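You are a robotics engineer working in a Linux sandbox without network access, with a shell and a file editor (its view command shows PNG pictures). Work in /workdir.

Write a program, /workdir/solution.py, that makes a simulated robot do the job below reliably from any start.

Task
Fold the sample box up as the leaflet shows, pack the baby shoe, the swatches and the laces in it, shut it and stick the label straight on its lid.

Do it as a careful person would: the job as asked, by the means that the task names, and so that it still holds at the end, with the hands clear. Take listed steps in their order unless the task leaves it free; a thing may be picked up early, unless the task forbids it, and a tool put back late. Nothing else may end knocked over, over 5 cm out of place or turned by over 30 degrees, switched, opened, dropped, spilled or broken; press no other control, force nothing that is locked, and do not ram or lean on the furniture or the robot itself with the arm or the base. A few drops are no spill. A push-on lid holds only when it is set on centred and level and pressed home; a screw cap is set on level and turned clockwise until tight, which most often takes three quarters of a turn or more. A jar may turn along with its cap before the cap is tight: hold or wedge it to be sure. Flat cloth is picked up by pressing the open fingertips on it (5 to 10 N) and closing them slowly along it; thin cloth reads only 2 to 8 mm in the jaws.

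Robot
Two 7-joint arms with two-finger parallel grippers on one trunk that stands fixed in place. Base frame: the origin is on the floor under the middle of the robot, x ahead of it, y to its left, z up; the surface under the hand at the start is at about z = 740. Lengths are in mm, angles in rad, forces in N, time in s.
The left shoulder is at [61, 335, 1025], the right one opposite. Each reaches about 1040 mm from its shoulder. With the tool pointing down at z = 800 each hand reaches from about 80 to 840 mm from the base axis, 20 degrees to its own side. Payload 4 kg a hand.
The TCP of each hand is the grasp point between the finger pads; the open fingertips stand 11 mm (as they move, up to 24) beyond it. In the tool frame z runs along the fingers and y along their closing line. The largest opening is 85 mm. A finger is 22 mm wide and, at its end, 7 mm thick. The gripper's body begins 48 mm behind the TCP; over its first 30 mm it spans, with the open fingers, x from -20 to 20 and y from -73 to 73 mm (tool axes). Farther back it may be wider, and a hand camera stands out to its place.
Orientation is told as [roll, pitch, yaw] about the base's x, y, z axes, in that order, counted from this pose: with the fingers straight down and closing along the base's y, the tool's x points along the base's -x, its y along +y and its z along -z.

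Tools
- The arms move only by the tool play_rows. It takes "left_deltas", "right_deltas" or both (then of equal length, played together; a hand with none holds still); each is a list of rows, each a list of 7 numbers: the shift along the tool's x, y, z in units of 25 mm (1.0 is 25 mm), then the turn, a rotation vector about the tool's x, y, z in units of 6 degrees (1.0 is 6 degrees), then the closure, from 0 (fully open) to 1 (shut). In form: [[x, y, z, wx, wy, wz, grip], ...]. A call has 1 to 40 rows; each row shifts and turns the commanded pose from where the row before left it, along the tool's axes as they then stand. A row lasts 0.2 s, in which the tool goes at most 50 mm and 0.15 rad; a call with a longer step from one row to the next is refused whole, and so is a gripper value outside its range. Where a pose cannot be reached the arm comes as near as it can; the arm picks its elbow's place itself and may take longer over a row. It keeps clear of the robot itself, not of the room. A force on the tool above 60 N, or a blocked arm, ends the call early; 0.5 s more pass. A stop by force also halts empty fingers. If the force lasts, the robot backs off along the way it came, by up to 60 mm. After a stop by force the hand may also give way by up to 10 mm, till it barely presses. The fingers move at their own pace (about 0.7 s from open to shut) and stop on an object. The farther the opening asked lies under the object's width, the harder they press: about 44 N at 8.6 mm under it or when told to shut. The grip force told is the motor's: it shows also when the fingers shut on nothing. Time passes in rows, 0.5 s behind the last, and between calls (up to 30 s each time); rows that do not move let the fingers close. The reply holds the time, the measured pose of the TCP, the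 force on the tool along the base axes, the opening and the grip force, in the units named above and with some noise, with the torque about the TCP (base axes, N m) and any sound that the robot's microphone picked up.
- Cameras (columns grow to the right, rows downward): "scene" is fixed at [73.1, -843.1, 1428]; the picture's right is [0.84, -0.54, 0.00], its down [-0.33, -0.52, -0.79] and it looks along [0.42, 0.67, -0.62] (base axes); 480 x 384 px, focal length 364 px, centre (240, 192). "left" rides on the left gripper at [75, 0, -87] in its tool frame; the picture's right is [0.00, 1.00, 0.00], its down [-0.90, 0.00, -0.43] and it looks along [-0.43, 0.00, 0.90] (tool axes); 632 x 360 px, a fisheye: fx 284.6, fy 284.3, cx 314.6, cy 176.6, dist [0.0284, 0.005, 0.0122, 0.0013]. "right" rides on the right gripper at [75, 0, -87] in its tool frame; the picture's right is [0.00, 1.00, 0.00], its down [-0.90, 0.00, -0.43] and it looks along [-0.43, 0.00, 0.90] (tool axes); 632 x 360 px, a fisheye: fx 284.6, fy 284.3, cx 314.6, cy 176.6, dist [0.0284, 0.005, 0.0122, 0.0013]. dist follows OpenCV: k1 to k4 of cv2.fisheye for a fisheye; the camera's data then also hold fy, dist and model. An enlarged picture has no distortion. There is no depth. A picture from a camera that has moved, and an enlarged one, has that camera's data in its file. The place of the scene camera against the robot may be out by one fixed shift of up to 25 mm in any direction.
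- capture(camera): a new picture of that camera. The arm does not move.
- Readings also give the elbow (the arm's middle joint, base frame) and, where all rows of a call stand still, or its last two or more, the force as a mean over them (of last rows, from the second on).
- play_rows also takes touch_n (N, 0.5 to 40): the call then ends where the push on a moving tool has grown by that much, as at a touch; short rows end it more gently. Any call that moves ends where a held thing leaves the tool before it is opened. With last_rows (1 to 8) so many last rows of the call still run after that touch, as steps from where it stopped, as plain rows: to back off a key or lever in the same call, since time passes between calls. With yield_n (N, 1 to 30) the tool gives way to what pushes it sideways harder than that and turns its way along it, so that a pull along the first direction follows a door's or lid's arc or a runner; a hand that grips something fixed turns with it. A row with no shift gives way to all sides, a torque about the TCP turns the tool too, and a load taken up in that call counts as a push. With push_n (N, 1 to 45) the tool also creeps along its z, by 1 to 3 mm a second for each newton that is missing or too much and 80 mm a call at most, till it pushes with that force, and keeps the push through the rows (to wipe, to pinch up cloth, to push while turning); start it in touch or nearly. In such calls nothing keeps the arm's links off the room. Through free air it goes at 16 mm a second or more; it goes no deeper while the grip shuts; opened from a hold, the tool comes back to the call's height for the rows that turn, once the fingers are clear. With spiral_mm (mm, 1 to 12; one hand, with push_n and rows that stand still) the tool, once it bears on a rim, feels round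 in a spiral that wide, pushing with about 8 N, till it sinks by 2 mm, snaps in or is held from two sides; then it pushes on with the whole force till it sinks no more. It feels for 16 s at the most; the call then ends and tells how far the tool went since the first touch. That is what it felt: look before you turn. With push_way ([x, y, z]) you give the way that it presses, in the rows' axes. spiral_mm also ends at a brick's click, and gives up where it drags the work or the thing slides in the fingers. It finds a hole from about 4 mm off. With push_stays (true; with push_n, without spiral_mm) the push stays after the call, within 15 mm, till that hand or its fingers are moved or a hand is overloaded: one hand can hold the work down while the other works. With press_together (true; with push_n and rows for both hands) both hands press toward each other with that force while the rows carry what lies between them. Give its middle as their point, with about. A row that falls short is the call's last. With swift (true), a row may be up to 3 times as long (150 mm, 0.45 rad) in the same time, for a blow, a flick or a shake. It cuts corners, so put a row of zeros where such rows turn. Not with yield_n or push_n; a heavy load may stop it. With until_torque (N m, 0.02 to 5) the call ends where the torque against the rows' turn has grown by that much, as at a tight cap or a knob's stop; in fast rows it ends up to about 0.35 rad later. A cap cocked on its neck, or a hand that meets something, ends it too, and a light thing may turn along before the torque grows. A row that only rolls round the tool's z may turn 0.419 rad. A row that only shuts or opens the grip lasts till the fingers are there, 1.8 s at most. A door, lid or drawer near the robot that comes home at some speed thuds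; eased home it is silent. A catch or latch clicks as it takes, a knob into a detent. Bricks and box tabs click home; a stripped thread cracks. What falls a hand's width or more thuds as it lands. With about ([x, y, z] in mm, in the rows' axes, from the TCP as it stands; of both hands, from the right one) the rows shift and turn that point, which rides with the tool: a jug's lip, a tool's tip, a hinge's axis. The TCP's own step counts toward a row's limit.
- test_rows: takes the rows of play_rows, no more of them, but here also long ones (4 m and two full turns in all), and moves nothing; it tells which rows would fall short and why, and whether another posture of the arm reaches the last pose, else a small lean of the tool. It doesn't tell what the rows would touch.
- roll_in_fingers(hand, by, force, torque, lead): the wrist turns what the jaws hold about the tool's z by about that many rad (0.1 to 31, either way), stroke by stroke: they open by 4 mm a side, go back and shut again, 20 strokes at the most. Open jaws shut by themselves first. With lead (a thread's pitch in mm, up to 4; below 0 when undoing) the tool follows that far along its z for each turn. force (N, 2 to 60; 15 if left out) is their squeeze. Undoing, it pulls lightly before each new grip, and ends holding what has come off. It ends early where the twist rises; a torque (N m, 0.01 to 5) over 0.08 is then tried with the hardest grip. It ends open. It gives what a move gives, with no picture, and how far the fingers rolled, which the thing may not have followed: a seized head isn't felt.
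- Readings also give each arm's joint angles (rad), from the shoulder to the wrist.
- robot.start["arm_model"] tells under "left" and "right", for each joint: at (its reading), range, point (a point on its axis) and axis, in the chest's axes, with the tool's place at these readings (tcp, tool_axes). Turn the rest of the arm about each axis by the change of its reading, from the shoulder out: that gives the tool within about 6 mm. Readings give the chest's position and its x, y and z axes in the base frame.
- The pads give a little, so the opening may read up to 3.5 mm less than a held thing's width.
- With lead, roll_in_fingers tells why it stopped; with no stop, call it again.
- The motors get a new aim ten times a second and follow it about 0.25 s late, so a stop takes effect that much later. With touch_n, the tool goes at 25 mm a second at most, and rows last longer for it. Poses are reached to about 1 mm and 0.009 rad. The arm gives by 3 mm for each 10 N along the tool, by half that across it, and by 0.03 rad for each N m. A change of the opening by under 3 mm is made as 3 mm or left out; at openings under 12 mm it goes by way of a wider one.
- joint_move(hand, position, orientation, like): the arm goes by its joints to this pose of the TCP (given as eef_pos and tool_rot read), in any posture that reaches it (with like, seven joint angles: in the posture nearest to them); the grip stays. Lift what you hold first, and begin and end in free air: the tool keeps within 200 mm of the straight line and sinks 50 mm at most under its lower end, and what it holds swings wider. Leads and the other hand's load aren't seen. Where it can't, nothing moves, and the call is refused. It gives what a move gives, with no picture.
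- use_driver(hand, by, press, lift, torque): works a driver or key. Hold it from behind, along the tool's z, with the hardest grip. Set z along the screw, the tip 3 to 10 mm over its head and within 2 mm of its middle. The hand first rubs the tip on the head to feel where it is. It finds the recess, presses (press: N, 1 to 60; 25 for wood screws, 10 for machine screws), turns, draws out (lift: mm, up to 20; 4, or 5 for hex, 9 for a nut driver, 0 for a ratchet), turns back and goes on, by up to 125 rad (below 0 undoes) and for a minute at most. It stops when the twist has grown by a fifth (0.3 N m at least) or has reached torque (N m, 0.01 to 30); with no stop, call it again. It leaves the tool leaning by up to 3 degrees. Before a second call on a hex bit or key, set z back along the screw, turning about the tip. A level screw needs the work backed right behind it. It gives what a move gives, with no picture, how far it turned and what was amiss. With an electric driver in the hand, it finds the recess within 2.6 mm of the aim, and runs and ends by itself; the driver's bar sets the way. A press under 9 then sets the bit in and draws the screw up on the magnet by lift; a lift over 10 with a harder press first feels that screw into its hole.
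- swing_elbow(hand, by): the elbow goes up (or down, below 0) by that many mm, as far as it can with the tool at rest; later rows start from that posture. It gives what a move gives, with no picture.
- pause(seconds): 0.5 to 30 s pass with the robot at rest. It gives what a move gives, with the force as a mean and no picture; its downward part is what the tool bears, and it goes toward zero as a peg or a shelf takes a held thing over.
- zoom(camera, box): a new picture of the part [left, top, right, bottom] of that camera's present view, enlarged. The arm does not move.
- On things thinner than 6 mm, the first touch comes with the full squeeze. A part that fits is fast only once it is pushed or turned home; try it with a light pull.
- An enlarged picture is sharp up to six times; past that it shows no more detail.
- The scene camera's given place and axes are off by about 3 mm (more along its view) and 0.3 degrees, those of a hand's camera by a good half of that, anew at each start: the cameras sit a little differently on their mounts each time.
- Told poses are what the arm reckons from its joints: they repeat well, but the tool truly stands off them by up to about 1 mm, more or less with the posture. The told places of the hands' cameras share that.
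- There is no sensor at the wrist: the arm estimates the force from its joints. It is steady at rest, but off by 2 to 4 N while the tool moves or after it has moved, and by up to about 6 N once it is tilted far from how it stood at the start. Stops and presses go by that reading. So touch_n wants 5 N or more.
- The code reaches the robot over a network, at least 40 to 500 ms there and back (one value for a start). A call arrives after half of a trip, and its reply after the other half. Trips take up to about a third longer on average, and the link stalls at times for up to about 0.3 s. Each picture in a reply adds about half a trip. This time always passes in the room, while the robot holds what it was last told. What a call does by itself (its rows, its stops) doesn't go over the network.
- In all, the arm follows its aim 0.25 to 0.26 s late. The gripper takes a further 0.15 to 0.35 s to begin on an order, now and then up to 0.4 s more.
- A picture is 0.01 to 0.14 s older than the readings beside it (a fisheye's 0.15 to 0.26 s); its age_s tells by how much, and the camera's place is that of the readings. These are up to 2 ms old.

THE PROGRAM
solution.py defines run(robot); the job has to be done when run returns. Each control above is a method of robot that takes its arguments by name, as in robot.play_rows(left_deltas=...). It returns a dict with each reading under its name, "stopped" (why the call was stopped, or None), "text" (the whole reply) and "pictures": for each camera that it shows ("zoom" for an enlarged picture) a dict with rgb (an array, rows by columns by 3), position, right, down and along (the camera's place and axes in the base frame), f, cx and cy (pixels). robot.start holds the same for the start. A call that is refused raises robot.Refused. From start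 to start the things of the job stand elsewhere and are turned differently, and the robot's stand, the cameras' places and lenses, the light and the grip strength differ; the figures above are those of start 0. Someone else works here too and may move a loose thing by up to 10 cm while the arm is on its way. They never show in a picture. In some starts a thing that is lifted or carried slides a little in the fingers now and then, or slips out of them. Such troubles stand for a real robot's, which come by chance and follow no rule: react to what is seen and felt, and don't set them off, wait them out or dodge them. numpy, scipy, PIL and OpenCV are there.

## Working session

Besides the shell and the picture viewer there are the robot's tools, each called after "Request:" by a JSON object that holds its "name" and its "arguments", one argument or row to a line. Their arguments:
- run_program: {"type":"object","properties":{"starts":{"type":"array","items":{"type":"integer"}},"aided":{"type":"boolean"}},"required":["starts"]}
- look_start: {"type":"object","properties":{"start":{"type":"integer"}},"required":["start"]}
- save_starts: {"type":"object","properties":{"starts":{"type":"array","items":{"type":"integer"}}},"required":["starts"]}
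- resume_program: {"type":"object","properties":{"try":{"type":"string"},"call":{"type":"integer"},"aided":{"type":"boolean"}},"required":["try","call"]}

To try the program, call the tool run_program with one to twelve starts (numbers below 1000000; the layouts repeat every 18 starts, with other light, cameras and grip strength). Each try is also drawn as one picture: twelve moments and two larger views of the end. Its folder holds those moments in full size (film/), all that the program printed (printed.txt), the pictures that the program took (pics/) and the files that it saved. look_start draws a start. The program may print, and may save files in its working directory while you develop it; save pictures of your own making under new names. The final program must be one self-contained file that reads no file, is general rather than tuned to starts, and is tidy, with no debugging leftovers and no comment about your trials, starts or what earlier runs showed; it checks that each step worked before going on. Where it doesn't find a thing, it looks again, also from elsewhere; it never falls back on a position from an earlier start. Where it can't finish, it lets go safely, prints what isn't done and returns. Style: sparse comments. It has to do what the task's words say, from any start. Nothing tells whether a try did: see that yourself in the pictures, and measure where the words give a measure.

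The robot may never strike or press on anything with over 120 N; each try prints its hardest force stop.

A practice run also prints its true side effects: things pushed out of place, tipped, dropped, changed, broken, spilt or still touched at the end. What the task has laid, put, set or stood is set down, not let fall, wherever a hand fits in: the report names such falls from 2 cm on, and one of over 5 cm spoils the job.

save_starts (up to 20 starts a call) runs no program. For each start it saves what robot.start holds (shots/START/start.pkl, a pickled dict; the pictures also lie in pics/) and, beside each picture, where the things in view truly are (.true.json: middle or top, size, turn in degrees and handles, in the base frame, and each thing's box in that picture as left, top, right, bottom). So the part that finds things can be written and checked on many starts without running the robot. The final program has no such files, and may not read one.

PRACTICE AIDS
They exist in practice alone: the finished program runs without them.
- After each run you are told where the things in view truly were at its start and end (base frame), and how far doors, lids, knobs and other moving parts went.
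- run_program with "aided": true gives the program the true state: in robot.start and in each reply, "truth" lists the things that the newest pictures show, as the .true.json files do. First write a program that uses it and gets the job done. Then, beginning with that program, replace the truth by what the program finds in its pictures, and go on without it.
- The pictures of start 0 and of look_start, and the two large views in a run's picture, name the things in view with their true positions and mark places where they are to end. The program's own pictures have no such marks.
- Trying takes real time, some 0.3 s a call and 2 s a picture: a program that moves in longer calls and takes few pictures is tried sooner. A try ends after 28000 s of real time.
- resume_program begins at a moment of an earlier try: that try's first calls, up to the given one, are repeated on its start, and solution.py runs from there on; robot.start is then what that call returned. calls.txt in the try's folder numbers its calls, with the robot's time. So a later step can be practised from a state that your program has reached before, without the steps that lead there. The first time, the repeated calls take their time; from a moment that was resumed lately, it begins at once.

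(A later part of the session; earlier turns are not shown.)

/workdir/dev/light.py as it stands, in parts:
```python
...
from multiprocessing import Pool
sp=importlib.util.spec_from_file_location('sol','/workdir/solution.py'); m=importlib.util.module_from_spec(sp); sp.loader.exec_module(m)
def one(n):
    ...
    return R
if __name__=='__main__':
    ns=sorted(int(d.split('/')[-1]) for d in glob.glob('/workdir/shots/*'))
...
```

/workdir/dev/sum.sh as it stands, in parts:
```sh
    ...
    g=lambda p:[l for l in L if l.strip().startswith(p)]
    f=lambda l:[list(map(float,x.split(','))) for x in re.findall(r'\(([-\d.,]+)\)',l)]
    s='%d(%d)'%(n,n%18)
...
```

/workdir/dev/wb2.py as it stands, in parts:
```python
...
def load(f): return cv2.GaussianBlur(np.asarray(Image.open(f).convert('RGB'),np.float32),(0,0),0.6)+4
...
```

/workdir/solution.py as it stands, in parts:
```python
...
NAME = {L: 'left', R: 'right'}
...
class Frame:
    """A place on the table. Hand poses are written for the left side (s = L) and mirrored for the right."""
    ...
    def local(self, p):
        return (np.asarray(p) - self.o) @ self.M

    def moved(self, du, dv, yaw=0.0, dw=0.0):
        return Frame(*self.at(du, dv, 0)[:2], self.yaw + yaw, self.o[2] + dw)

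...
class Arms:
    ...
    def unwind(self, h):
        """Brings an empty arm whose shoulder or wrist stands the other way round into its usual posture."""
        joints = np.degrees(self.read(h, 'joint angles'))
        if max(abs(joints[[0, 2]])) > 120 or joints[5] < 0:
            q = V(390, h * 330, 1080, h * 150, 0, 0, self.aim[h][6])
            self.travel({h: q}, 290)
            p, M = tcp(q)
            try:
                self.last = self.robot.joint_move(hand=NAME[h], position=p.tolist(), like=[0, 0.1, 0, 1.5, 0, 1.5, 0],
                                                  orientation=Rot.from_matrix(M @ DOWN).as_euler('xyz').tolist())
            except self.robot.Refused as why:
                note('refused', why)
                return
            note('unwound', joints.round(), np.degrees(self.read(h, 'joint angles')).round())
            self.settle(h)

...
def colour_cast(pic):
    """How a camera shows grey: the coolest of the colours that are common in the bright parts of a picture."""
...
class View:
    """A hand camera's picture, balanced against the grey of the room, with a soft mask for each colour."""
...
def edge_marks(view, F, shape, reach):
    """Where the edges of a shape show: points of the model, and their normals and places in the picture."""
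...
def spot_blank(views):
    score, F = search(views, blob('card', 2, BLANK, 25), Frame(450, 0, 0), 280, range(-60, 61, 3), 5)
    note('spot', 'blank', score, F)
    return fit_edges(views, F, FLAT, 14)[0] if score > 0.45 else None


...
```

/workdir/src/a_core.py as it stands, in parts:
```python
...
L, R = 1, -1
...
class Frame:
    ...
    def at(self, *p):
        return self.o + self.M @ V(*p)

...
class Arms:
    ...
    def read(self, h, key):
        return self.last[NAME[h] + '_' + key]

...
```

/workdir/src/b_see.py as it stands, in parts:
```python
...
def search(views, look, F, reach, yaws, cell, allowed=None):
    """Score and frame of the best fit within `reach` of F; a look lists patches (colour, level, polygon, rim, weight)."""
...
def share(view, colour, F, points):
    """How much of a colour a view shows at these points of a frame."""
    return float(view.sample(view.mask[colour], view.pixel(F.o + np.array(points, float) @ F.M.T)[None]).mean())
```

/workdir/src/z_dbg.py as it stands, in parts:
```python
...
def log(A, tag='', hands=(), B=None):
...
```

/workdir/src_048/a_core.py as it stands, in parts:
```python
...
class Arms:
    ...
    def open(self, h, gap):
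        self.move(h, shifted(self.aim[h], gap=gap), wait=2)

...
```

```bash
cd /workdir; dev/sum.sh 064 2>/dev/null; grep -v '^   spot' runs/064_start420/log.txt | cut -c1-260 | head -70
```

```text
373(13) pressed*8 outside*3 gripped*4 set[25.9, 1.7, 17.5] clk022 out[1.0, 0, 0] ajar0.00 label(1,-20,0.0) laid-0.1 
       !! t371 stopped in row 5 (right hand): the held thing left the tool
416(2) pressed*5 set[28.1, 2.3, 19.7] clk22 out[0, 0] ajar0.00 label(4,-21,0.2) laid0.1 
417(3) pressed*4 set[29.9, 13.2, 17.0] clk22 out[0, 0] ajar0.00 label(1,-21,-0.3) laid-0.4 
418(4) pressed*3 laid*2 set[27.1, 1.7, 16.1] clk22 out[0, 0] ajar0.00 label(2,-19,1.0) laid0.2 
419(5) pressed*4 set[23.2, 1.5, 30.0] clk22 out[0, 0] ajar0.00 label(3,-20,0.4) laid-0.3 
420(6) push*5 pinched*2 lid t*2 pressed*6 missed*1 wing flat*0 tuck*0 shut*0 pinch *0 laid*0 set[29.3, 2.3, 17.6] clk22 out[0, 0] ajar Stopped: the lid cannot be got hold of. Not done: shutting the box, labelling it.
       !! t48 stopped in row 3 (right hand): the held thing left the tool
       !! t394 right hand out of reach, : row 10 (row 10: joint 4 at its end ; short by 6.0 mm and 0.105 rad)
421(7) pressed*5 set[27.1, 6.5, 16.6] clk22 out[0, 0] ajar0.00 label(3,-20,-0.1) laid0.2 
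       !! t148 stopped in row 10 (right hand): the held thing left the tool
       !! t263 stopped in row 10 (left hand): the held thing left the tool
       !! t588 left hand out of reach, : row 2 (row 2: joint 4 at its end ; short by 19.0 mm and 0.0 rad)
       !! t592 left hand out of reach, : row 1 (row 1: joint 4, 5 at its end ; short by 35.0 mm and 0.0 rad)
422(8) pressed*3 set[31.0, 0.8, 16.1] clk22 out[0, 0] ajar0.00 label(1,-22,-0.2) laid-0.3 
       !! t238 stopped in row 13 (left hand): the held thing left the tool
423(9) pressed*4 set[26.2, 7.5, 21.5] clk22 out[0, 0] ajar0.00 label(1,-21,0.4) laid-0.3 
424(10) pressed*3 set[23.5, 1.7, 16.7] clk22 out[0, 0] ajar0.00 label(4,-19,0.7) laid1.1 
425(11) pressed*5 set[28.8, 13.5, 15.5] clk22 out[0, 0] ajar0.00 label(3,-19,0.5) laid0.3 
426(12) pressed*6 set[27.8, 2.5, 15.6] clk22 out[0, 0] ajar0.00 label(1,-20,0.7) laid0.2 
   survey 6 380.00 (491.3,-48.5,21.3) [-0.7, -0.7, -1.0, -0.1, -0.1, -0.0] [0.7, 2.5, 1.6, -0.2, 0.2, -0.1] 
   place -11.64 465.00 20.00 0 30.00 319.90 618.86 
   elbow right 145.98 32.19 [25.0, 29.0, -10.0, 119.0, 9.0, 33.0, 69.0] t: 25.6 
   blank (490.8,-48.6,21.6) 100 93 T(490,-49,21)
push -8.5 t32 r[-129.5 -30.4 3.0] d[0 -0 -2] f[-4 -1 4] e31 j26,37,-8|12,24,66 l[10.3 -25.3 5.2] d[-9 6 -18] f[3 1 26] e58 j17,52,-15|-32,28,-20 box-1,-0,-1/0
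push 0.0 t36 r[-138.0 -30.1 0.3] d[8 -0 0] f[-12 1 2] e33 j26,37,-8|12,24,66 l[10.2 -25.3 5.2] d[-9 6 -18] f[3 1 26] e58 j17,52,-15|-32,28,-20 box-1,-0,-1/0
peeled t39 r[-79.3 -30.0 66.9] d[-0 -0 -1] f[-1 -1 -0] e35 j23,33,-10|9,40,71 box-1,-0,-1/0 F29
pinched 64 t47 r[-95.1 -52.8 44.5] d[12 3 -4] f[-22 -7 16] e-46 j46,29,19|21,-13,57 box18,1,2/0 F39
 !! t48 stopped in row 3 (right hand): the held thing left the tool; the commanded pose is now the measured one
push -9.2 t52 r[-128.8 -29.9 1.3] d[-1 -0 -0] f[0 -2 1] e42 j24,37,-11|17,25,62 l[13.9 -22.5 5.2] d[-13 3 -18] f[5 5 26] e58 j18,52,-14|-31,29,-20 box18,1,2/0 F30
peeled t55 r[-79.3 -29.7 59.9] d[0 -1 -0] f[0 -0 0] e49 j20,34,-15|13,40,67 box18,1,2/0
pinched 64 t63 r[-79.5 -49.7 45.0] d[-3 -0 -5] f[1 -5 4] e-64 j50,31,24|27,-16,51 w5.3 box17,2,2/0 F52
lid t76 r[-100.2 -51.2 336.5] d[4 1 -2] f[-6 -7 4] e10 j52,1,-30|55,67,-18 w3.6 l[224.7 65.1 186.9] d[-5 -3 4] f[6 1 -3] e27 j-8,80,-8|-76,100,-165 box-2,-6,0/24 F21 LW3
lid t84 r[-96.2 -49.2 334.8] d[0 -1 -0] f[2 -2 -2] e10 j52,1,-30|55,66,-19 w3.3 l[203.2 60.7 156.5] d[-1 1 2] f[-3 -5 3] e27 j-8,82,-8|-77,99,-170 w3.3 box4,-4,0/25 F17 B-3 Lid-7 LW-0
carried t88 r[-62.6 -68.6 171.6] d[-2 -1 -2] f[4 -0 4] e42 j21,43,-14|-5,88,56 w6.3 l[146.2 40.1 318.9] d[-0 2 3] f[-4 -4 -4] e33 j-10,52,-10|-70,90,-96 w3.3 box-15,-23,0/40 F134 B5 Lid4
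carried t101 r[-68.1 -50.8 112.0] d[4 1 2] f[-5 -4 -5] e31 j34,31,-10|6,51,43 w3.6 l[115.1 63.6 244.3] d[-5 -2 -1] f[5 1 4] e47 j-15,53,-11|-69,82,-55 w3.3 box-17,-5,0/23 F120 B21 Lid32
carried t103 r[-69.6 -49.8 59.8] d[-2 -0 -16] f[-4 -10 32] e9 j46,32,-1|16,30,28 w4.0 l[20.0 62.2 173.5] d[-2 -0 0] f[0 -3 3] e71 j-22,55,-15|-74,71,-1 w3.3 box-6,-4,1/6 F94 B93 Lid7 RO2
carried t106 r[-74.8 -49.5 59.3] d[0 -0 -16] f[-6 -11 34] e-4 j52,30,3|20,25,22 w4.0 l[2.6 62.3 156.5] d[-5 -0 -1] f[4 -2 3] e69 j-21,57,-14|-73,70,-3 w3.6 box-5,-3,1/1 F85 B121 Lid-21
carried t110 r[-52.5 -49.2 56.8] d[-4 -1 -13] f[0 -5 23] e49 j27,42,-14|5,54,47 w3.6 l[139.8 63.0 149.8] d[-2 -1 2] f[1 -1 0] e34 j-12,69,-8|-68,88,-80 w3.3 box-5,-3,0/4 F110 B71 Lid-25
carried t112 r[-61.3 -48.9 58.6] d[-3 -1 -14] f[-1 -7 26] e37 j33,36,-10|9,41,40 w4.0 l[109.0 62.2 170.1] d[-1 -0 2] f[-1 1 -0] e40 j-14,61,-9|-68,82,-57 w3.3 box-5,-3,0/5 F102 B73 Lid-10
box t123 box4,1,-1/0 Lid-5
ear t130 r[-46.0 -46.2 14.3] d[-1 -0 -0] f[2 -2 0] e164 j-7,53,-43|14,28,146 box-5,4,-2/0 F75 B68 Lid-0 RFe158
ear t137 r[46.9 -46.1 14.5] d[-0 -0 -1] f[0 -2 0] e99 j4,45,-26|17,0,143 box-10,4,-1/0 B62 Lid5 RFe87 RBe-4
held t148 l[77.2 60.5 163.4] d[-3 2 -8] f[2 -2 16] e54 j-17,58,-12|-72,75,-30 w2.6 box-17,-5,-0/0 F79 B75 Lid9 RO0
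box t154 box-2,1,0/0
push -2.4 t158 r[-1.1 -238.2 0.1] d[0 7 -1] f[1 -12 4] e90 j-2,41,-25|35,30,132 l[92.7 67.2 163.1] d[-3 1 -7] f[3 1 15] e55 j-17,58,-12|-72,75,-30 w3.3 box-2,2,0/0
peeled t162 r[-1.5 -173.0 63.4] d[0 0 -1] f[-1 -4 4] e93 j2,35,-31|26,41,132 box-3,4,0/0 Lid11 RT14 RI74
hem t165 r[-0.0 -185.8 41.4] d[0 -1 -0] f[-1 -0 -1] e182 j-33,48,-51|23,26,154 w2.6 box-5,1,0/0 RT9 RI53
let go t171 r[-0.2 -157.2 142.3] d[0 -1 -0] f[2 -2 -0] e114 j-12,29,-46|19,48,139 w39.9 box-7,-0,0/0 Lid14 RBe-11 RO41 RT4 RI33
astride t175 r[28.0 -93.4 84.4] d[-0 -0 -1] f[1 -6 1] e246 j-39,64,-64|33,12,147 w62.0 box-8,1,0/0 B69 RBe-15 RO71 RT12 RI60
level t178 r[29.0 -79.0 58.1] d[-1 -4 -8] f[-0 -1 12] e37 j22,31,-11|26,7,122 w38.3 box-9,1,1/0 B66 Lid18 RO86 RT3 RI116
down t180 r[28.9 -85.4 46.3] d[-1 -2 -7] f[-2 -3 11] e-25 j48,33,10|30,13,111 w20.1 box-11,-2,2/0 B62 Lid21 RFe90 RBe-9 RO90 RT27 RI129
 !! t183 stopped in row 4 (right hand): the held thing left the tool; the commanded pose is now the measured one
pressed t190 r[30.5 -89.7 8.5] d[-3 -0 -21] f[-5 -7 44] e-33 j48,39,12|33,7,109 w9.6 box-13,-1,2/0 RT66 RI114 LW-2
loose t193 r[29.9 -90.9 10.4] d[-2 1 -23] f[-1 -2 2] e-31 j48,38,12|33,8,109 w14.5 box-14,-2,2/0 RT63
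pressed t199 r[29.2 -88.8 7.6] d[-1 -1 -19] f[-0 -7 40] e-33 j48,39,12|34,7,108 w9.6 box-14,0,2/0 RT75 RI106
loose t201 r[27.2 -89.6 9.0] d[1 -0 -20] f[-0 -2 1] e-29 j47,38,11|34,8,108 w13.9 box-16,0,1/0
 !! t203 heard: click, click
pressed t207 r[29.1 -89.0 6.8] d[-1 -1 -20] f[-7 -8 41] e-32 j48,39,12|35,6,106 w9.6 box-15,0,2/0 RT87 RI94
loose t209 r[28.6 -90.1 7.9] d[-1 0 -21] f[-1 -3 0] e-29 j47,38,11|36,7,106 w13.9 box-16,-1,2/0
outside 0.00 clicks 2 t217 box-19,1,0/0
wall held t222 r[-9.0 -88.7 47.9] d[-1 -1 -11] f[-2 -6 20] e46 j24,36,-13|12,39,136 w9.6 l[89.3 67.8 157.8] d[0 1 -2] f[-1 -5 5] e55 j-17,58,-12|-72,75,-30 w3.3 box-19,1,0/0
box t239 box-2,-1,-1/0 F88 Lid-1
ear t246 l[-45.4 46.7 13.9] d[-1 -0 0] f[-0 -1 -1] e163 j-9,50,-43|13,21,145 box-1,-2,-1/0 B60 LFe172
ear t254 l[47.4 46.8 14.1] d[-1 -1 -0] f[-2 -1 0] e90 j4,42,-23|15,-7,142 box-1,-2,-1/0 B46 LFe95 RBe-4
box t258 box-2,-2,-0/0 Lid-3
push -2.9 t263 l[-0.4 237.7 0.0] d[-0 -6 -1] f[1 12 2] e113 j-9,41,-32|45,30,121 r[5.3 -92.8 47.4] d[-4 -3 -11] f[1 -3 18] e46 j24,36,-13|12,38,135 w9.6 box-2,-2,-0/0
peeled t266 l[-1.3 173.3 62.3] d[0 -0 -1] f[-2 3 5] e121 j-6,35,-40|34,41,123 box-3,-5,-0/0 LT7 LI82
hem t270 l[0.4 184.5 41.4] d[-0 2 -0] f[-1 -2 -0] e190 j-38,48,-53|28,24,150 w2.6 box-2,-3,-0/0 LO2 LI56
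let go t275 l[0.4 157.3 141.8] d[-0 1 0] f[-1 1 -1] e124 j-19,28,-51|20,47,137 w39.9 box-2,-2,-0/0 LO32 LT1 LI36
astride t280 l[28.3 93.8 83.9] d[-0 -0 -0] f[-0 -0 2] e248 j-43,63,-63|34,9,146 w62.0 box-2,-2,-0/0 LO78 LT6 LI54
level t283 l[29.2 80.8 53.4] d[-1 2 -3] f[-0 -2 0] e23 j25,30,-6|22,3,124 w34.0 box-2,-2,-0/0 LFe89 LO85 LT11 LI120
down t286 l[29.0 84.4 44.3] d[-1 3 -5] f[0 -3 7] e-44 j52,32,17|20,9,119 w16.8 box-3,-2,-0/0 LO90 LT29 LI133
 !! t287 stopped in row 5 (left hand): the held thing left the tool; the commanded pose is now the measured one
pressed t293 l[27.3 88.6 8.0] d[1 1 -17] f[-4 2 41] e-52 j52,38,17|21,5,117 w9.2 box-3,-1,-0/0 LT71 LI110
loose t296 l[26.7 88.7 9.4] d[1 1 -18] f[1 0 2] e-51 j52,37,17|21,6,117 w13.9 box-3,-2,-0/0 LT67
pressed t301 l[27.6 88.0 8.3] d[0 2 -18] f[-7 1 42] e-51 j52,38,17|22,4,116 w9.2 box-3,-2,-0/0 LT71
loose t303 l[28.5 87.7 9.4] d[-1 2 -19] f[-3 -2 2] e-52 j52,37,17|22,4,116 w13.9 box-3,-3,-0/0
 !! t305 heard: click, click
pressed t309 l[29.2 87.5 6.8] d[-1 2 -20] f[-9 4 43] e-53 j52,38,18|23,3,115 w9.2 box-3,-3,-0/0 LT88 LI93
loose t312 l[28.6 87.4 7.8] d[-1 3 -21] f[-1 1 0] e-51 j52,38,17|24,4,115 w13.9 box-3,-3,-0/0
outside 0.00 clicks 2 t319 box-3,-3,-0/1 LT79 LI100
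   place -8.59 465.00 0.00 0 30.00 284.72 616.10 
box t334 box-3,-1,0/0
in tray baby shoe 0 t334 box-3,-1,0/0
   grip [482.6, -327.9, 758.0, -12.0, 0.0, 0.0, 70.0] 0 98.75 
   grip [482.6, -327.9, 758.0, -192.0, 2.1, 9.8, 70.0] 0 14.53 
   grip [481.5, -344.4, 758.0, -194.0, 2.4, 9.7, 70.0] 0 9.86 
   grip [481.5, -344.4, 758.0, -14.0, 0.0, 0.0, 70.0] 0 115.11 
   grip [481.3, -345.3, 758.0, -194.0, 2.4, 9.7, 70.0] 0 9.19 
```

View /workdir/runs/064_start420/film.png

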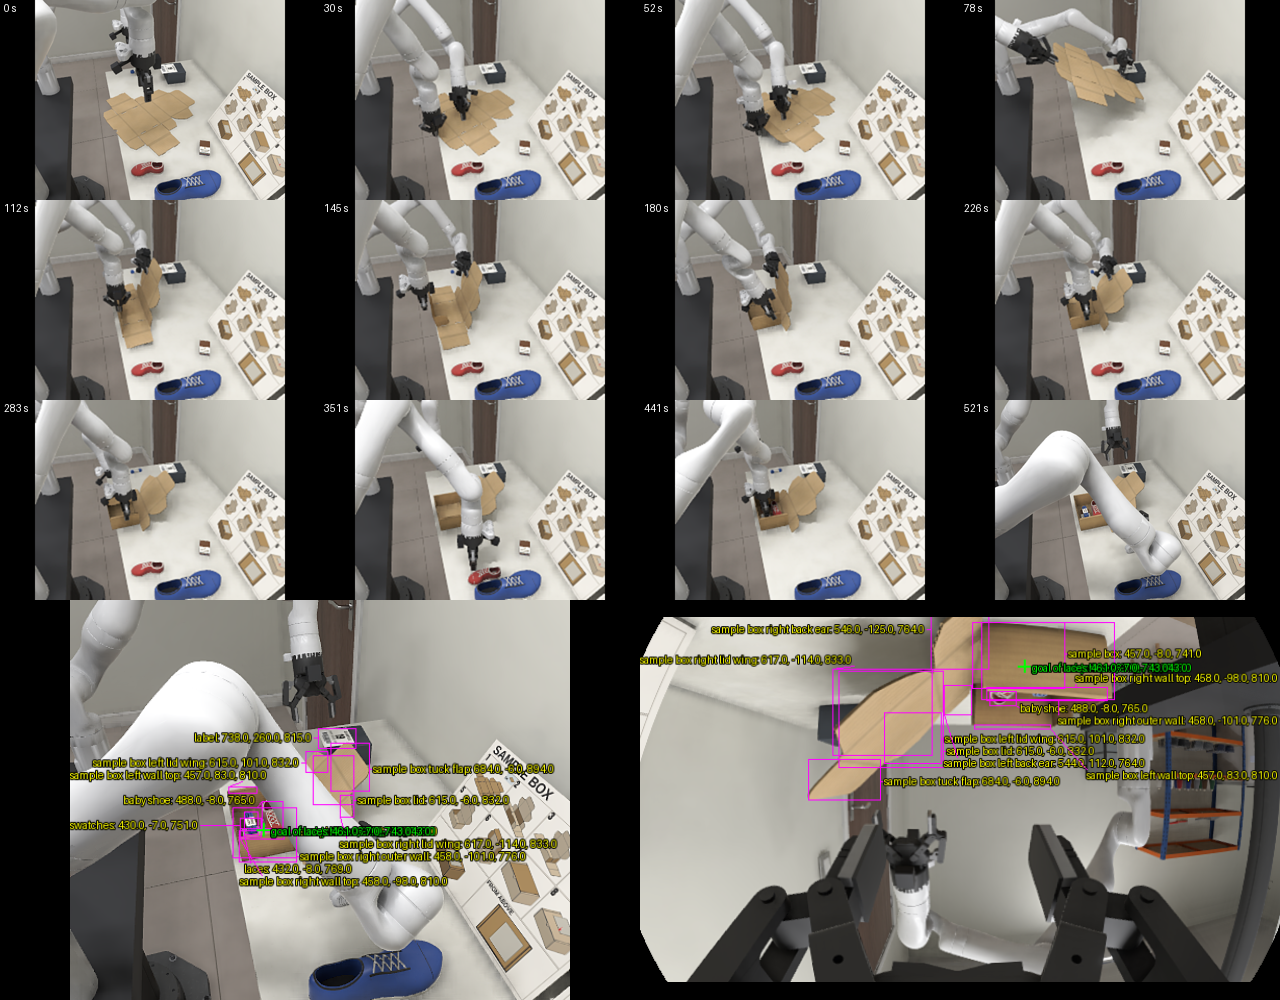

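```bash
cd /workdir; python3 - <<'EOF'
import glob,re,math
rows=[]
for d in sorted(glob.glob('runs/04[79]_start*')+glob.glob('runs/059_start*')+glob.glob('runs/064_start*')):
    n=int(d.split('start')[1]); 
    try: L=open(d+'/log.txt').read().split('\n')
    except: continue
    sv=[l for l in L if l.strip().startswith('survey')][0].split()
    edge=float(sv[2]); x,y,yaw=map(float,sv[3].strip('()').split(','))
    edge=min((228,278,328,378),key=lambda e:abs(e-edge))
    c,s=math.cos(math.radians(yaw)),math.sin(math.radians(yaw))
    dd=[x-131.5*c-v*s-edge for v in(-19,-41)]
    k=[i for i,l in enumerate(L) if l.startswith('lid t')]
    P=L[:k[0]] if k else L
    g=lambda l:re.search(r'r\[\S+ \S+ (\S+)\] d\S+ \S+ (\S+)\] f\[(\S+) \S+ (\S+)\]',l).groups()
    t=''
    for l in P:
        F=re.search(r' F(\d+)',l); w=re.search(r' w([\d.]+)',l); b=re.search(r'box(\S+)/',l)
        if l.startswith('push'): t+=' |push %s w%s'%(l.split()[1],g(l)[0])
        if l.startswith('peeled'): t+=' peel w%s d%s f%s,%s F%s'%(*g(l),F and F.group(1))
        if l.startswith('pinched'): t+=' pinch%s w%s f%s,%s F%s b%s'%(l.split()[1],w and w.group(1),*g(l)[2:],F and F.group(1),b.group(1))
    rows.append((n%18,n,'%d %d'%tuple(dd),int(yaw),t))
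for r in sorted(rows): print(*r)
EOF
```

```text
2 182 50 56 15  |push -0.4 w0.2 peel w67.1 d-2 f-5,7 F78 pinch64 w2.9 f-1,1 F64 b-0,-1,-0
2 416 51 57 15  |push -1.1 w-0.1 peel w67.2 d-3 f-6,8 F80 pinch64 w2.8 f-1,-2 F64 b-0,-0,0
3 3 27 28 3  |push -1.2 w0.1 peel w67.3 d-3 f-5,8 F80 pinch64 w3.2 f-1,0 F63 b1,-0,0
3 183 27 28 3  |push -2.5 w0.2 peel w66.4 d-3 f-5,10 F77 pinch64 w2.8 f-2,0 F64 b1,-1,0
3 201 26 27 3  |push -1.2 w0.0 peel w66.8 d-2 f-6,10 F79 pinch64 w3.3 f-0,-1 F63 b1,-1,0
3 381 26 27 3  |push -0.7 w0.2 peel w67.4 d-3 f-4,4 F79 pinch64 w2.7 f-1,-1 F64 b0,-2,0
3 417 26 28 3  |push -1.0 w0.2 peel w66.8 d-2 f-6,10 F79 pinch64 w3.2 f-3,0 F63 b0,-0,0
4 328 74 86 31  |push -0.9 w0.2 peel w67.4 d-3 f-3,5 F79 pinch68 w3.2 f-2,-2 F68 b-1,-1,0
4 418 73 85 31  |push -2.0 w0.0 peel w64.0 d-0 f-4,4 F81 pinch70 w2.8 f-2,2 F69 b1,-0,1
5 185 2 -4 -19  |push -2.4 w0.0 peel w66.8 d-4 f-6,8 F80 pinch64 w2.9 f1,1 F63 b2,-1,0
5 365 2 -4 -19  |push -1.9 w0.3 peel w67.4 d-5 f-6,6 F80 pinch64 w2.9 f-2,1 F64 b0,0,0
5 419 2 -5 -19  |push -1.8 w-0.1 peel w66.9 d-4 f-5,7 F80 pinch64 w2.7 f-2,0 F64 b-0,2,0
6 420 -2 5 21  |push -8.5 w3.0 |push 0.0 w0.3 peel w66.9 d-1 f-1,-0 F29 pinch64 wNone f-22,16 F39 b18,1,2 |push -9.2 w1.3 peel w59.9 d-0 f0,0 FNone pinch64 w5.3 f1,4 F52 b17,2,2
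7 421 18 24 14  |push -1.5 w-0.2 peel w66.7 d-2 f-6,9 F79 pinch76 w2.7 f-2,1 F75 b2,-0,-0
8 8 -22 -24 -4  |push -2.5 w0.1 peel w64.1 d-1 f-3,2 F81 pinch64 w2.9 f3,-1 F63 b1,0,-0
8 206 -23 -24 -4  |push -1.1 w-1.0 peel w64.7 d-0 f-3,1 F82 pinch64 w2.9 f0,-0 F64 b0,-1,-0
8 350 -22 -23 -4  |push -2.4 w-1.1 peel w64.6 d-2 f-4,3 F80 pinch64 w3.1 f1,1 F63 b2,-1,-0
8 422 -23 -24 -4  |push -1.4 w-0.9 peel w64.4 d-0 f-3,0 F82 pinch64 w3.3 f1,2 F63 b1,-0,-0
9 9 13 11 -5  |push -1.4 w0.3 peel w67.1 d-4 f-4,9 F80 pinch64 w2.9 f1,1 F64 b-1,-0,-0
9 207 13 11 -5  |push -1.6 w0.2 peel w67.5 d-4 f-5,10 F81 pinch64 w3.3 f-1,3 F64 b-0,-0,-0
9 369 12 10 -5  |push -2.2 w0.0 peel w67.0 d-4 f-6,8 F80 pinch64 w2.7 f-4,1 F64 b1,-1,-0
9 423 12 10 -5  |push -2.3 w0.2 peel w67.0 d-4 f-6,8 F79 pinch64 w2.8 f-2,1 F63 b1,-0,-1
10 10 -8 -18 -25  |push -1.7 w-1.5 peel w64.9 d-2 f-3,4 F81 pinch64 w2.8 f-1,0 F63 b1,-1,-0
10 190 -9 -19 -26  |push -2.8 w-1.3 peel w63.7 d-2 f-3,1 F79 pinch64 w3.3 f1,-1 F63 b2,-1,-0 |push -1.8 w7.1 |push -3.7 w6.7 |push -4.3 w6.5 peel w60.3 d-0 f-3,-0 F90 pinch64 w2.7 f-2,-0 F64 b-0,-0,-0
10 190 -9 -19 -26  |push -2.9 w-0.8 peel w63.6 d-2 f-4,2 F80 pinch64 w3.3 f-0,0 F63 b2,-1,-0
10 316 -7 -17 -25  |push -0.6 w-0.7 peel w64.6 d-1 f-3,1 F82 pinch64 w2.9 f-4,-1 F64 b-1,2,-0
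10 424 -9 -19 -25  |push -1.0 w-0.8 peel w64.7 d-1 f-1,0 F83 pinch64 w3.2 f0,-0 F64 b0,-1,-0
11 11 55 59 11  |push -1.7 w0.2 peel w66.9 d-3 f-5,8 F77 pinch78 w3.1 f-0,3 FNone b1,-0,0
11 209 53 58 10 
11 209 53 58 10  |push -2.3 w0.0 peel w66.4 d-3 f-5,9 F78 pinch78 w2.8 f-0,4 FNone b2,-1,-0
11 425 55 59 10  |push -1.0 w0.1 peel w67.3 d-2 f-5,6 F80 pinch78 w2.8 f-2,-0 F77 b-1,-1,0
12 426 127 130 9  |push -2.3 w0.1 peel w66.5 d-4 f-5,7 F78 pinch64 w2.8 f-2,-1 F63 b2,-2,-1
13 13 15 13 -4  |push -3.1 w0.0 peel w65.9 d-3 f-5,10 F76 pinch72 w3.1 f4,1 F70 b3,-0,0
13 211 15 14 -4  |push -0.7 w0.2 peel w67.0 d-2 f-5,6 F80 pinch72 w3.1 f-1,-0 F71 b0,-0,0
13 301 15 14 -4  |push -1.6 w0.0 peel w66.4 d-2 f-5,8 F78 pinch72 w3.2 f-0,-1 F71 b1,-1,0
13 373 15 13 -4 
13 373 15 14 -4  |push -1.6 w0.1 peel w66.8 d-3 f-6,8 F80 pinch72 w3.1 f-1,1 F71 b1,-1,0
14 14 41 43 3  |push -0.7 w0.2 peel w64.7 d-0 f-2,0 F82 pinch64 w2.9 f-1,-1 F65 b-1,0,-1
14 212 40 42 3  |push -1.4 w0.3 peel w64.0 d-0 f-3,2 F82 pinch64 w3.2 f-0,0 F64 b0,0,-1
14 302 40 41 3  |push -2.5 w0.0 peel w66.9 d-4 f-4,8 F79 pinch64 w3.2 f0,2 F64 b1,0,-0
15 15 62 65 9  |push -2.2 w0.4 peel w67.2 d-4 f-4,9 F79 pinch64 w2.7 f3,-0 F63 b1,-0,0
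15 213 63 67 10  |push -0.6 w0.2 peel w67.5 d-3 f-3,7 F80 pinch64 w3.3 f-4,0 F64 b-1,-1,-0
15 393 62 66 10  |push -1.3 w0.4 peel w64.2 d-0 f-1,1 F82 pinch64 w3.0 f-1,-0 F64 b0,-0,-0
16 16 -20 -24 -9  |push -1.2 w-0.5 peel w64.6 d-1 f-4,-0 F82 pinch64 w2.7 f-0,-1 F64 b0,0,-0
17 17 20 15 -13  |push -1.4 w0.1 peel w66.9 d-3 f-6,7 F80 pinch64 w2.9 f-2,-1 F64 b0,-1,0
17 215 20 15 -13  |push -2.4 w0.1 peel w66.6 d-4 f-8,11 F79 pinch64 w2.7 f-1,1 F63 b2,-1,1
```

```bash
cd /workdir; cat > dev/low.py <<'EOF'
import sys,glob,re,json,importlib.util,numpy as np
from PIL import Image
from multiprocessing import Pool
sp=importlib.util.spec_from_file_location('sol','/workdir/solution.py'); m=importlib.util.module_from_spec(sp); sp.loader.exec_module(m)
m.out=lambda s:None
def pic(f):
    d=json.load(open(f[:-4]+'.json')); d['rgb']=np.array(Image.open(f).convert('RGB')); return d
def view(d,f):
    h=1 if 'left' in f.split('/')[-1] else -1
    return m.View(pic(f),h,m.colour_cast(pic(d+'/pics/000_%s.png'%m.NAME[h])))
def pics(d):
    return [f for f in sorted(glob.glob(d+'/pics/*.png')) if 'scene' not in f and '/000_' not in f]
def one(d):
    L=open(d+'/log.txt').read().split('\n')
    b=[l for l in L if l.strip().startswith('blank (')]
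    if not b: return ''
    B=m.Frame(*map(float,re.search(r'\(([-\d.,]+)\)',b[0]).group(1).split(',')))
    fs=[f for f in pics(d) if json.load(open(f[:-4]+'.json'))['position'][2]<930][:2]
    vs=[view(d,f) for f in fs]
    sc=[]
    m.note=lambda *a:sc.append(a[2])
    F=m.spot_blank(vs)
    cnt=lambda G:[len(m.edge_marks(v,G,m.FLAT,6)[0]) for v in vs]
    return '%s %.2f %s %s shifted u %s v %s'%(d[5:],sc[0],F and np.round([*B.local(F.o)[:2],F.yaw-B.yaw],1).tolist(),cnt(B),cnt(B.moved(18,0)),cnt(B.moved(0,18)))
if __name__=='__main__':
    for s in Pool(4).map(one,sorted(glob.glob('runs/059_start*')+glob.glob('runs/064_start*'))): print(s)
EOF
OMP_NUM_THREADS=1 python3 dev/low.py; nproc
```

```text
059_start190 0.58 [-0.6, 4.5, -1.1] [80, 92] shifted u [38, 15] v [23, 59]
059_start209 0.59 [-0.5, 1.7, 0.8] [123, 57] shifted u [47, 12] v [57, 48]
059_start301 0.61 [-2.9, -0.6, -0.2] [124, 98] shifted u [45, 16] v [56, 61]
059_start302 0.59 [-2.7, 1.3, -0.1] [120, 96] shifted u [51, 16] v [47, 61]
059_start316 0.59 [-0.5, -1.6, 0.4] [51, 98] shifted u [19, 19] v [39, 60]
059_start328 0.62 [-0.1, 1.9, -0.5] [117, 95] shifted u [48, 18] v [52, 57]
059_start350 0.58 [-0.4, 1.2, 0.4] [104, 98] shifted u [47, 22] v [43, 54]
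059_start365 0.59 [0.6, -0.3, -0.2] [112, 95] shifted u [42, 20] v [55, 57]
059_start369 0.59 [-0.6, 1.2, -0.2] [111, 95] shifted u [50, 18] v [44, 58]
059_start373 0.60 [-1.9, 1.5, -0.4] [122, 95] shifted u [45, 15] v [55, 60]
059_start381 0.60 [-0.7, 3.2, -0.3] [121, 96] shifted u [50, 16] v [55, 61]
059_start393 0.61 [0.4, 2.8, -0.5] [121, 97] shifted u [50, 21] v [56, 58]
064_start373 0.60 [-2.1, 1.6, -0.4] [121, 95] shifted u [46, 15] v [56, 59]
064_start416 0.59 [0.3, -4.1, 0.1] [118, 98] shifted u [45, 25] v [59, 50]
064_start417 0.58 [0.7, 1.6, -0.1] [123, 95] shifted u [47, 31] v [59, 50]
064_start418 0.60 [-0.7, -1.0, 0.7] [115, 93] shifted u [55, 21] v [50, 51]
064_start419 0.59 [-0.1, -1.2, 0.5] [114, 95] shifted u [43, 21] v [50, 59]
064_start420 0.59 [-1.1, 0.2, 0.2] [102, 95] shifted u [41, 17] v [41, 61]
064_start421 0.60 [1.0, 2.4, -0.7] [113, 93] shifted u [48, 21] v [50, 57]
064_start422 0.60 [1.1, 2.8, -0.4] [103, 96] shifted u [46, 20] v [42, 57]
064_start423 0.58 [0.0, 0.4, 0.4] [112, 97] shifted u [46, 21] v [45, 56]
064_start424 0.60 [-0.3, -1.2, -0.0] [81, 97] shifted u [34, 19] v [28, 60]
064_start425 0.61 [-0.8, 1.7, -0.6] [124, 89] shifted u [48, 15] v [56, 58]
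064_start426 0.60 [-0.1, -0.3, 0.1] [121, 95] shifted u [48, 21] v [49, 58]
2
```

```bash
cd /workdir; cat > dev/ears.py <<'EOF'
import sys; sys.path.insert(0,'/workdir/dev')
from low import *
def one(d):
    L=open(d+'/log.txt').read().split('\n')
    res=[]
    P=[(f,np.array(json.load(open(f[:-4]+'.json'))['position'])) for f in pics(d)]
    for i,l in enumerate(L):
        if l.startswith('box t') and len(res)<4:
            B=m.Frame(*map(float,re.search(r'\(([-\d.,]+)\)',L[i-1]).group(1).split(',')))
            s=-1 if len(res)<2 else 1; v=(165,185)[len(res)%2]
            c=[(np.linalg.norm(p-B.at(-105,s*v,280))+(0 if (abs(abs(B.local(p)[1])-v)<10) else 5),f) for f,p in P if m.NAME[s] in f.split('/')[-1]]
            c=sorted(f for e,f in c if e<45)
            if not c: res.append(None); continue
            f=c[0] if v==165 else c[min(1,len(c)-1)]
            V=view(d,f)
            res.append((f.split('/')[-1][:5],round(m.share(V,'card',B,[(u,s*v,0) for u in range(76,97,4) for v in range(104,129,4)]),2)))
    return '%s %s'%(d[5:],res)
if __name__=='__main__':
    for s in Pool(2).map(one,sorted(glob.glob('runs/059_start*')+glob.glob('runs/064_start*'))): print(s)
EOF
OMP_NUM_THREADS=1 python3 dev/ears.py
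```

```text
059_start190 [('058_r', 1.0), ('073_r', 0.0), ('131_l', 1.0), ('140_l', 0.0)]
059_start209 [('053_r', 1.0), ('070_r', 0.0), ('129_l', 1.0), ('138_l', 0.0)]
059_start301 [('051_r', 1.0), ('067_r', 0.0), ('124_l', 1.0), ('132_l', 0.0)]
059_start302 [('054_r', 1.0), ('070_r', 0.0), ('133_l', 1.0), ('142_l', 0.0)]
059_start316 [('051_r', 1.0), ('067_r', 0.0), ('129_l', 1.0), ('138_l', 0.0)]
059_start328 [('053_r', 1.0), ('069_r', 0.0), ('127_l', 1.0), ('136_l', 0.0)]
059_start350 [('053_r', 1.0), ('069_r', 0.0), ('126_l', 1.0), ('135_l', 0.0)]
059_start365 [('051_r', 1.0), ('067_r', 0.0), ('122_l', 1.0), ('130_l', 0.0)]
059_start369 [('051_r', 1.0), ('067_r', 0.0), ('127_l', 1.0), ('136_l', 0.0)]
059_start373 []
059_start381 [('053_r', 1.0), ('069_r', 0.0), ('127_l', 1.0), ('136_l', 0.0)]
059_start393 [('054_r', 1.0), ('070_r', 0.0), ('131_l', 1.0), ('140_l', 0.0)]
064_start373 [('051_r', 1.0), ('066_r', 0.0), ('157_l', 1.0), ('166_l', 0.0)]
064_start416 [('051_r', 1.0), ('065_r', 0.0), ('128_l', 1.0), ('137_l', 0.0)]
064_start417 [('052_r', 1.0), ('067_r', 0.0), ('119_l', 1.0), ('127_l', 0.0)]
064_start418 [('053_r', 1.0), ('069_r', 0.0), ('123_l', 1.0), ('132_l', 0.0)]
064_start419 [('053_r', 1.0), ('069_r', 0.0), ('126_l', 1.0), ('134_l', 0.0)]
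064_start420 [('072_r', 1.0), ('088_r', 1.0), ('150_l', 1.0), ('158_l', 0.69)]
064_start421 [('052_r', 1.0), ('068_r', 0.0), ('130_l', 1.0), ('139_l', 0.0)]
064_start422 [('051_r', 1.0), ('067_r', 0.0), ('120_l', 1.0), ('129_l', 0.0)]
064_start423 [('050_r', 1.0), ('064_r', 0.0), ('120_l', 1.0), ('128_l', 0.0)]
064_start424 [('053_r', 1.0), ('069_r', 0.0), ('122_l', 1.0), ('130_l', 0.0)]
064_start425 [('053_r', 1.0), ('069_r', 0.0), ('123_l', 1.0), ('131_l', 0.0)]
064_start426 [('051_r', 1.0), ('066_r', 0.0), ('128_l', 1.0), ('136_l', 0.0)]
```

```bash
cd /workdir; for n in 417 425 421; do grep -E -A3 '^gripped' runs/064_start$n/log.txt | grep -E '^(gripped|set| !!)' | cut -c1-200; grep -E '^   grip' runs/064_start$n/log.txt | tail -n 8 | cut -c1-120; done; echo; sed -n '/^let go/,/^outside 0/p' runs/064_start373/log.txt | grep -v spot | cut -c1-200 | head -32; echo; tail -n 22 runs/064_start421/log.txt | cut -c1-220
```

```text
gripped t332 r[260.1 -283.5 762.6] d[0 -0 -0] f[-0 -0 3] e-3 j37,33,3|21,33,15 w32.8
set t340 r[25.1 18.7 29.9] d[0 -1 -3] f[-1 2 6] e7 j54,52,0|22,68,5 w32.8 box-2,1,-0/0
gripped t371 r[540.1 -269.1 742.7] d[-1 -0 0] f[1 -3 0] e70 j-17,53,-19|-6,53,123 w65.9
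 !! t382 stopped in row 11 (right hand): the force on the tool changed by as much as was asked; the commanded pose now lies on the row's line, as far along as the tool got
set t382 r[-30.4 -0.9 13.2] d[0 0 0] f[-0 -2 2] e78 j30,41,-22|25,34,92 w65.9 box-2,1,-0/0
gripped t414 l[422.5 363.7 737.4] d[1 -0 -1] f[0 -0 0] e19 j-8,36,-4|6,21,112 w76.0
set t424 l[-28.2 0.0 17.0] d[1 -0 -2] f[-1 -0 5] e81 j34,43,-23|25,39,126 w76.0 box-2,1,-0/0
   grip [260.1, -284.6, 762.5, -110.0, 8.2, 22.6, 70.0] 24 44.99 
   grip [260.5, -283.7, 762.5, -110.0, 8.2, 22.6, 70.0] 24 43.99 
   grip [539.7, -272.4, 747.5, -66.0, 9.8, -21.9, 85.0] -24 18.18 
   grip [539.7, -272.4, 747.5, -66.0, 9.8, -21.9, 85.0] -24 18.18 
   grip [540.3, -271.1, 747.5, -66.0, 9.8, -21.9, 85.0] -24 16.77 
   grip [424.0, 363.0, 743.0, 66.0, 0.0, 0.0, 85.0] 0 147.09 
   grip [424.0, 363.0, 743.0, 66.0, 0.0, 0.0, 85.0] 0 52.55 
   grip [423.1, 363.3, 743.0, 66.0, 0.0, 0.0, 85.0] 0 53.25 
gripped t365 r[307.9 -332.2 760.2] d[-1 -1 -0] f[1 -0 2] e-24 j3,30,10|-16,30,3 w33.6
set t377 r[26.1 -17.1 28.8] d[-1 -1 -4] f[-3 -0 6] e6 j40,41,0|30,37,21 w33.6 box-2,-2,-0/0
gripped t411 r[516.2 -372.0 743.6] d[1 0 -1] f[0 -0 2] e-30 j6,56,10|0,70,21 w67.6
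 !! t424 stopped in row 11 (right hand): the force on the tool changed by as much as was asked; the commanded pose now lies on the row's line, as far along as the tool got
set t424 r[-30.2 0.3 13.5] d[0 0 0] f[-1 1 2] e96 j16,43,-27|31,38,115 w66.8 box-2,-3,-0/0
gripped t459 l[286.5 174.7 736.5] d[-0 0 -0] f[-1 -2 1] e8 j33,32,0|2,8,76 w76.0
set t468 l[-26.1 -0.7 15.5] d[-1 1 -1] f[-0 -2 2] e56 j38,50,-15|16,48,123 w76.0 box-1,1,-0/0
   grip [307.5, -331.9, 760.3, -18.0, 11.4, -3.7, 70.0] -12 93.46 
   grip [307.1, -332.9, 760.3, -198.0, 11.4, -3.7, 70.0] 12 34.16 
   grip [517.9, -371.5, 743.0, -158.0, 0.0, 0.0, 85.0] 0 69.21 
   grip [517.9, -371.5, 747.5, -158.0, 22.3, 9.0, 85.0] 24 3.93 
   grip [518.8, -371.2, 747.5, -160.0, 22.6, 8.2, 85.0] 24 3.16 
   grip [288.7, 179.1, 743.0, 68.0, 0.0, 0.0, 85.0] 0 112.75 
   grip [288.7, 179.1, 743.0, 68.0, 0.0, 0.0, 85.0] 0 50.71 
   grip [286.3, 174.8, 743.0, 66.0, 0.0, 0.0, 85.0] 0 55.90 
gripped t334 r[381.9 -353.0 758.8] d[-1 -0 -1] f[2 -0 1] e-37 j7,30,15|-22,21,-1 w33.2
set t346 r[26.3 -17.1 27.1] d[-1 -1 -5] f[-2 -1 5] e-5 j39,40,3|15,25,33 w32.4 box-0,-2,-0/0
gripped t376 r[574.0 -396.5 739.6] d[-0 -1 1] f[-0 -0 -2] e82 j-19,58,-24|22,65,167 w65.9
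set t385 r[-30.0 -0.0 6.5] d[0 0 -2] f[2 -0 1] e84 j22,46,-23|25,41,116 w65.9 box-1,-3,-0/0
gripped t414 l[375.1 270.5 736.3] d[-0 0 -0] f[0 -1 -1] e21 j6,34,-4|9,15,120 w75.9
set t422 l[-27.6 -0.8 16.6] d[1 1 -2] f[-1 -2 2] e54 j34,49,-15|16,47,129 w75.9 box-1,0,-1/0
   grip [383.1, -354.4, 758.0, -28.0, 0.0, 0.0, 70.0] 0 110.89 
   grip [381.3, -353.4, 758.0, -208.0, 0.0, 0.0, 70.0] 0 26.74 
   grip [574.8, -397.2, 743.0, -4.0, 0.0, 0.0, 85.0] 0 125.47 
   grip [574.8, -397.2, 745.3, -4.0, 12.0, -0.8, 85.0] -12 5.82 
   grip [574.8, -397.2, 745.3, -4.0, 12.0, -0.8, 85.0] -12 5.82 
   grip [378.1, 272.1, 743.0, 40.0, 0.0, 0.0, 85.0] 0 121.12 
   grip [378.1, 272.1, 743.0, 40.0, 0.0, 0.0, 85.0] 0 62.05 
   grip [374.9, 270.7, 743.0, 40.0, 0.0, 0.0, 85.0] 0 63.96 

let go t136 r[0.2 -157.4 142.7] d[-0 -1 -1] f[-0 -0 -0] e193 j-43,41,-69|36,59,145 w40.1 box-2,-1,0/0 RO35 RT0 RI36
astride t141 r[28.0 -93.5 84.2] d[-0 -0 -1] f[2 -0 1] e278 j-59,80,-80|42,45,155 w61.9 box-2,-1,-1/0 RO82 RT4 RI52
level t145 r[28.3 -83.2 51.3] d[-0 1 -1] f[0 0 1] e138 j-22,38,-44|73,16,103 w34.3 box-2,-1,-1/0 RFe90 RO87 RT9 RI123
down t148 r[28.6 -88.0 43.0] d[-1 0 -4] f[-0 1 8] e96 j-2,34,-31|88,22,80 w16.3 box-2,-1,-1/0 RBe91 RO90 RT35 RI130
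 !! t150 stopped in row 5 (right hand): the held thing left the tool; the commanded pose is now the measured one
pressed t159 r[30.3 -91.5 8.4] d[-2 1 -18] f[-8 -6 43] e106 j-2,40,-30|104,24,65 w9.5 box-2,-1,0/0 RT69 RI111
loose t161 r[29.2 -91.2 9.3] d[-1 1 -19] f[0 0 4] e105 j-2,40,-30|102,24,67 w14.3 box-3,-1,0/0 RT67
pressed t167 r[30.0 -90.9 7.9] d[-2 1 -17] f[-7 -5 44] e104 j-2,40,-29|104,23,66 w9.2 box-3,-1,0/0 RT70
loose t171 r[28.4 -90.8 9.2] d[-0 1 -18] f[-2 0 4] e104 j-2,39,-29|102,23,67 w14.3 box-4,-1,-1/0 RT68
pressed t176 r[29.1 -90.9 8.0] d[-1 1 -17] f[-4 -7 44] e102 j-1,40,-28|104,22,66 w9.2 box-4,-1,0/0 RT70
loose t179 r[28.3 -90.9 9.2] d[-0 1 -18] f[-0 -0 3] e101 j-1,39,-28|102,22,67 w14.3 box-4,-1,-1/0 RT66
outside 1.00 clicks 0 t186 box-4,-1,-1/0 RFe88 RO51 RT40 RI73
astride t191 r[28.0 -93.3 83.4] d[0 -0 0] f[-1 -0 0] e280 j-59,81,-81|43,45,154 w62.6 box-4,-1,-1/0 RO72
level t195 r[28.2 -82.6 50.0] d[-0 0 0] f[-0 -2 0] e149 j-24,39,-46|73,17,103 w33.3 box-5,-1,-1/0 RO86 RT47 RI89
down t197 r[27.9 -88.3 39.4] d[0 1 -1] f[1 -0 2] e115 j-6,36,-35|91,25,78 w14.3 box-5,-1,-1/0 RFe90 RO90 RT56 RI115
pressed t205 r[28.5 -91.1 8.1] d[-0 1 -17] f[-4 -6 43] e119 j-4,41,-34|102,28,67 w9.5 box-5,-1,-1/0 RT70 RI110
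loose t207 r[27.4 -90.5 9.5] d[1 0 -18] f[1 -0 4] e118 j-4,41,-34|101,27,68 w14.3 box-5,0,-1/0 RT66
pressed t212 r[28.7 -90.8 7.8] d[-1 1 -18] f[-8 -6 39] e119 j-4,41,-33|103,27,66 w9.2 box-5,0,-1/0 RT72 RI108
loose t215 r[27.9 -90.5 9.0] d[0 1 -19] f[1 -0 3] e118 j-4,41,-33|103,27,66 w13.9 box-5,0,-1/0
 !! t217 heard: click, click
pressed t221 r[29.0 -90.8 6.4] d[-1 1 -15] f[-4 -5 39] e117 j-4,41,-32|103,25,67 w9.2 box-5,0,-1/0 RT87 RI93
loose t223 r[29.2 -90.4 7.1] d[-1 0 -16] f[-1 1 3] e118 j-4,41,-32|102,25,68 w13.9 box-5,0,-1/0
outside 0.00 clicks 2 t232 box-5,0,-1/0
let go t295 l[-0.3 157.0 142.1] d[0 1 -0] f[-0 1 0] e116 j6,33,-43|22,50,116 w40.1 box-1,-0,-1/0 LI36
astride t299 l[27.8 92.6 84.7] d[0 1 -1] f[-1 4 1] e174 j-11,52,-45|39,-12,118 w61.9 box-2,-0,-1/0 LO77 LI59
level t303 l[28.2 80.9 52.9] d[-0 2 -3] f[-1 1 4] e6 j46,36,0|19,15,108 w31.6 box-2,-0,-1/0 LBe92 LO86 LT10 LI123
down t305 l[27.7 84.3 46.8] d[0 3 -8] f[-2 -1 11] e-21 j58,40,8|22,29,102 w17.7 box-2,-0,-1/0 LFe90 LBe90 LO90 LT24 LI135
 !! t308 stopped in row 4 (left hand): the held thing left the tool; the commanded pose is now the measured one
pressed t314 l[28.5 88.8 8.0] d[-1 1 -22] f[-7 6 40] e-23 j58,44,8|24,26,100 w9.5 box-1,-0,-1/0 LT73 LI107
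loose t317 l[27.5 89.0 8.8] d[0 1 -23] f[-1 0 2] e-20 j57,44,8|24,26,101 w13.6 box-2,-0,-1/0 LT71
 !! t319 heard: click, click
pressed t324 l[28.5 88.4 6.8] d[-0 2 -20] f[-6 7 39] e-20 j57,44,8|25,24,99 w9.5 box-2,-0,-1/0 LT86 LI95

   spot shape 0.4 0.69 (481.4,-38.1,-4.3) T(481,-38,-4)
box t534 box-0,0,0/0
ajar 0.00 t543 box-0,0,0/0
   spot label 0.68 (565.3,296.3,-34.0) T(565,297,-33)
pinch 60 t562 l[-40.9 38.2 75.0] d[0 -0 0] f[-5 -2 -2] e60 j-42,87,-18|-44,104,50 box110,-326,29/0
peeled t567 l[-40.5 36.1 90.3] d[-0 -1 1] f[-5 -2 -4] e62 j-42,71,-16|-39,89,61 box110,-326,29/0
up t569 l[-40.1 37.8 184.8] d[-0 0 0] f[-4 1 -3] e71 j-44,74,-21|-46,104,45 box110,-326,29/0
   spot shape 0.9 0.87 (485.1,-58.5,-4.6) T(481,-38,-4)
laid t580 l[-39.7 32.2 93.3] d[-1 0 1] f[-2 1 -2] e173 j-8,57,-39|-157,49,120 box-6,20,0/0
 !! t588 left hand out of reach, approached as far as the arm can: row 2 (row 2: joint 4 at its end (1 is at the shoulder); short by 19.0 mm and 0.0 rad)
   elbow left 228.76 215.95 [-25.0, 58.0, -53.0, 145.0, -163.0, 43.0, 133.0] t: 589.7 
   elbow left 215.95 215.62 [-25.0, 58.0, -53.0, 145.0, -163.0, 43.0, 133.0] t: 590.8 
 !! t592 left hand out of reach, approached as far as the arm can: row 1 (row 1: joint 4, 5 at its end (1 is at the shoulder); short by 35.0 mm and 0.0 rad)
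   elbow left 249.94 231.54 [-29.0, 59.0, -58.0, 145.0, -167.0, 39.0, 137.0] t: 593.9 
   elbow left 231.54 226.54 [-29.0, 58.0, -57.0, 145.0, -165.0, 39.0, 136.0] t: 595.0 
   spot shape 0.4 0.69 (479.9,-38.6,-4.8) T(480,-39,-5)
box t604 box0,-0,-0/0
   spot shape 0.7 0.86 (481.1,-58.1,-4.7) T(480,-39,-5)
   spot shape 0.4 0.67 (479.8,-38.7,-4.8) T(479,-39,-5)
box t632 box-1,-0,-0/0
   spot shape 0.7 0.84 (480.9,-58.4,-4.9) T(479,-39,-5)
   label (480.9,-58.4,-4.9) (479.8,-38.7,-4.8) T(483,-60,-5)
```

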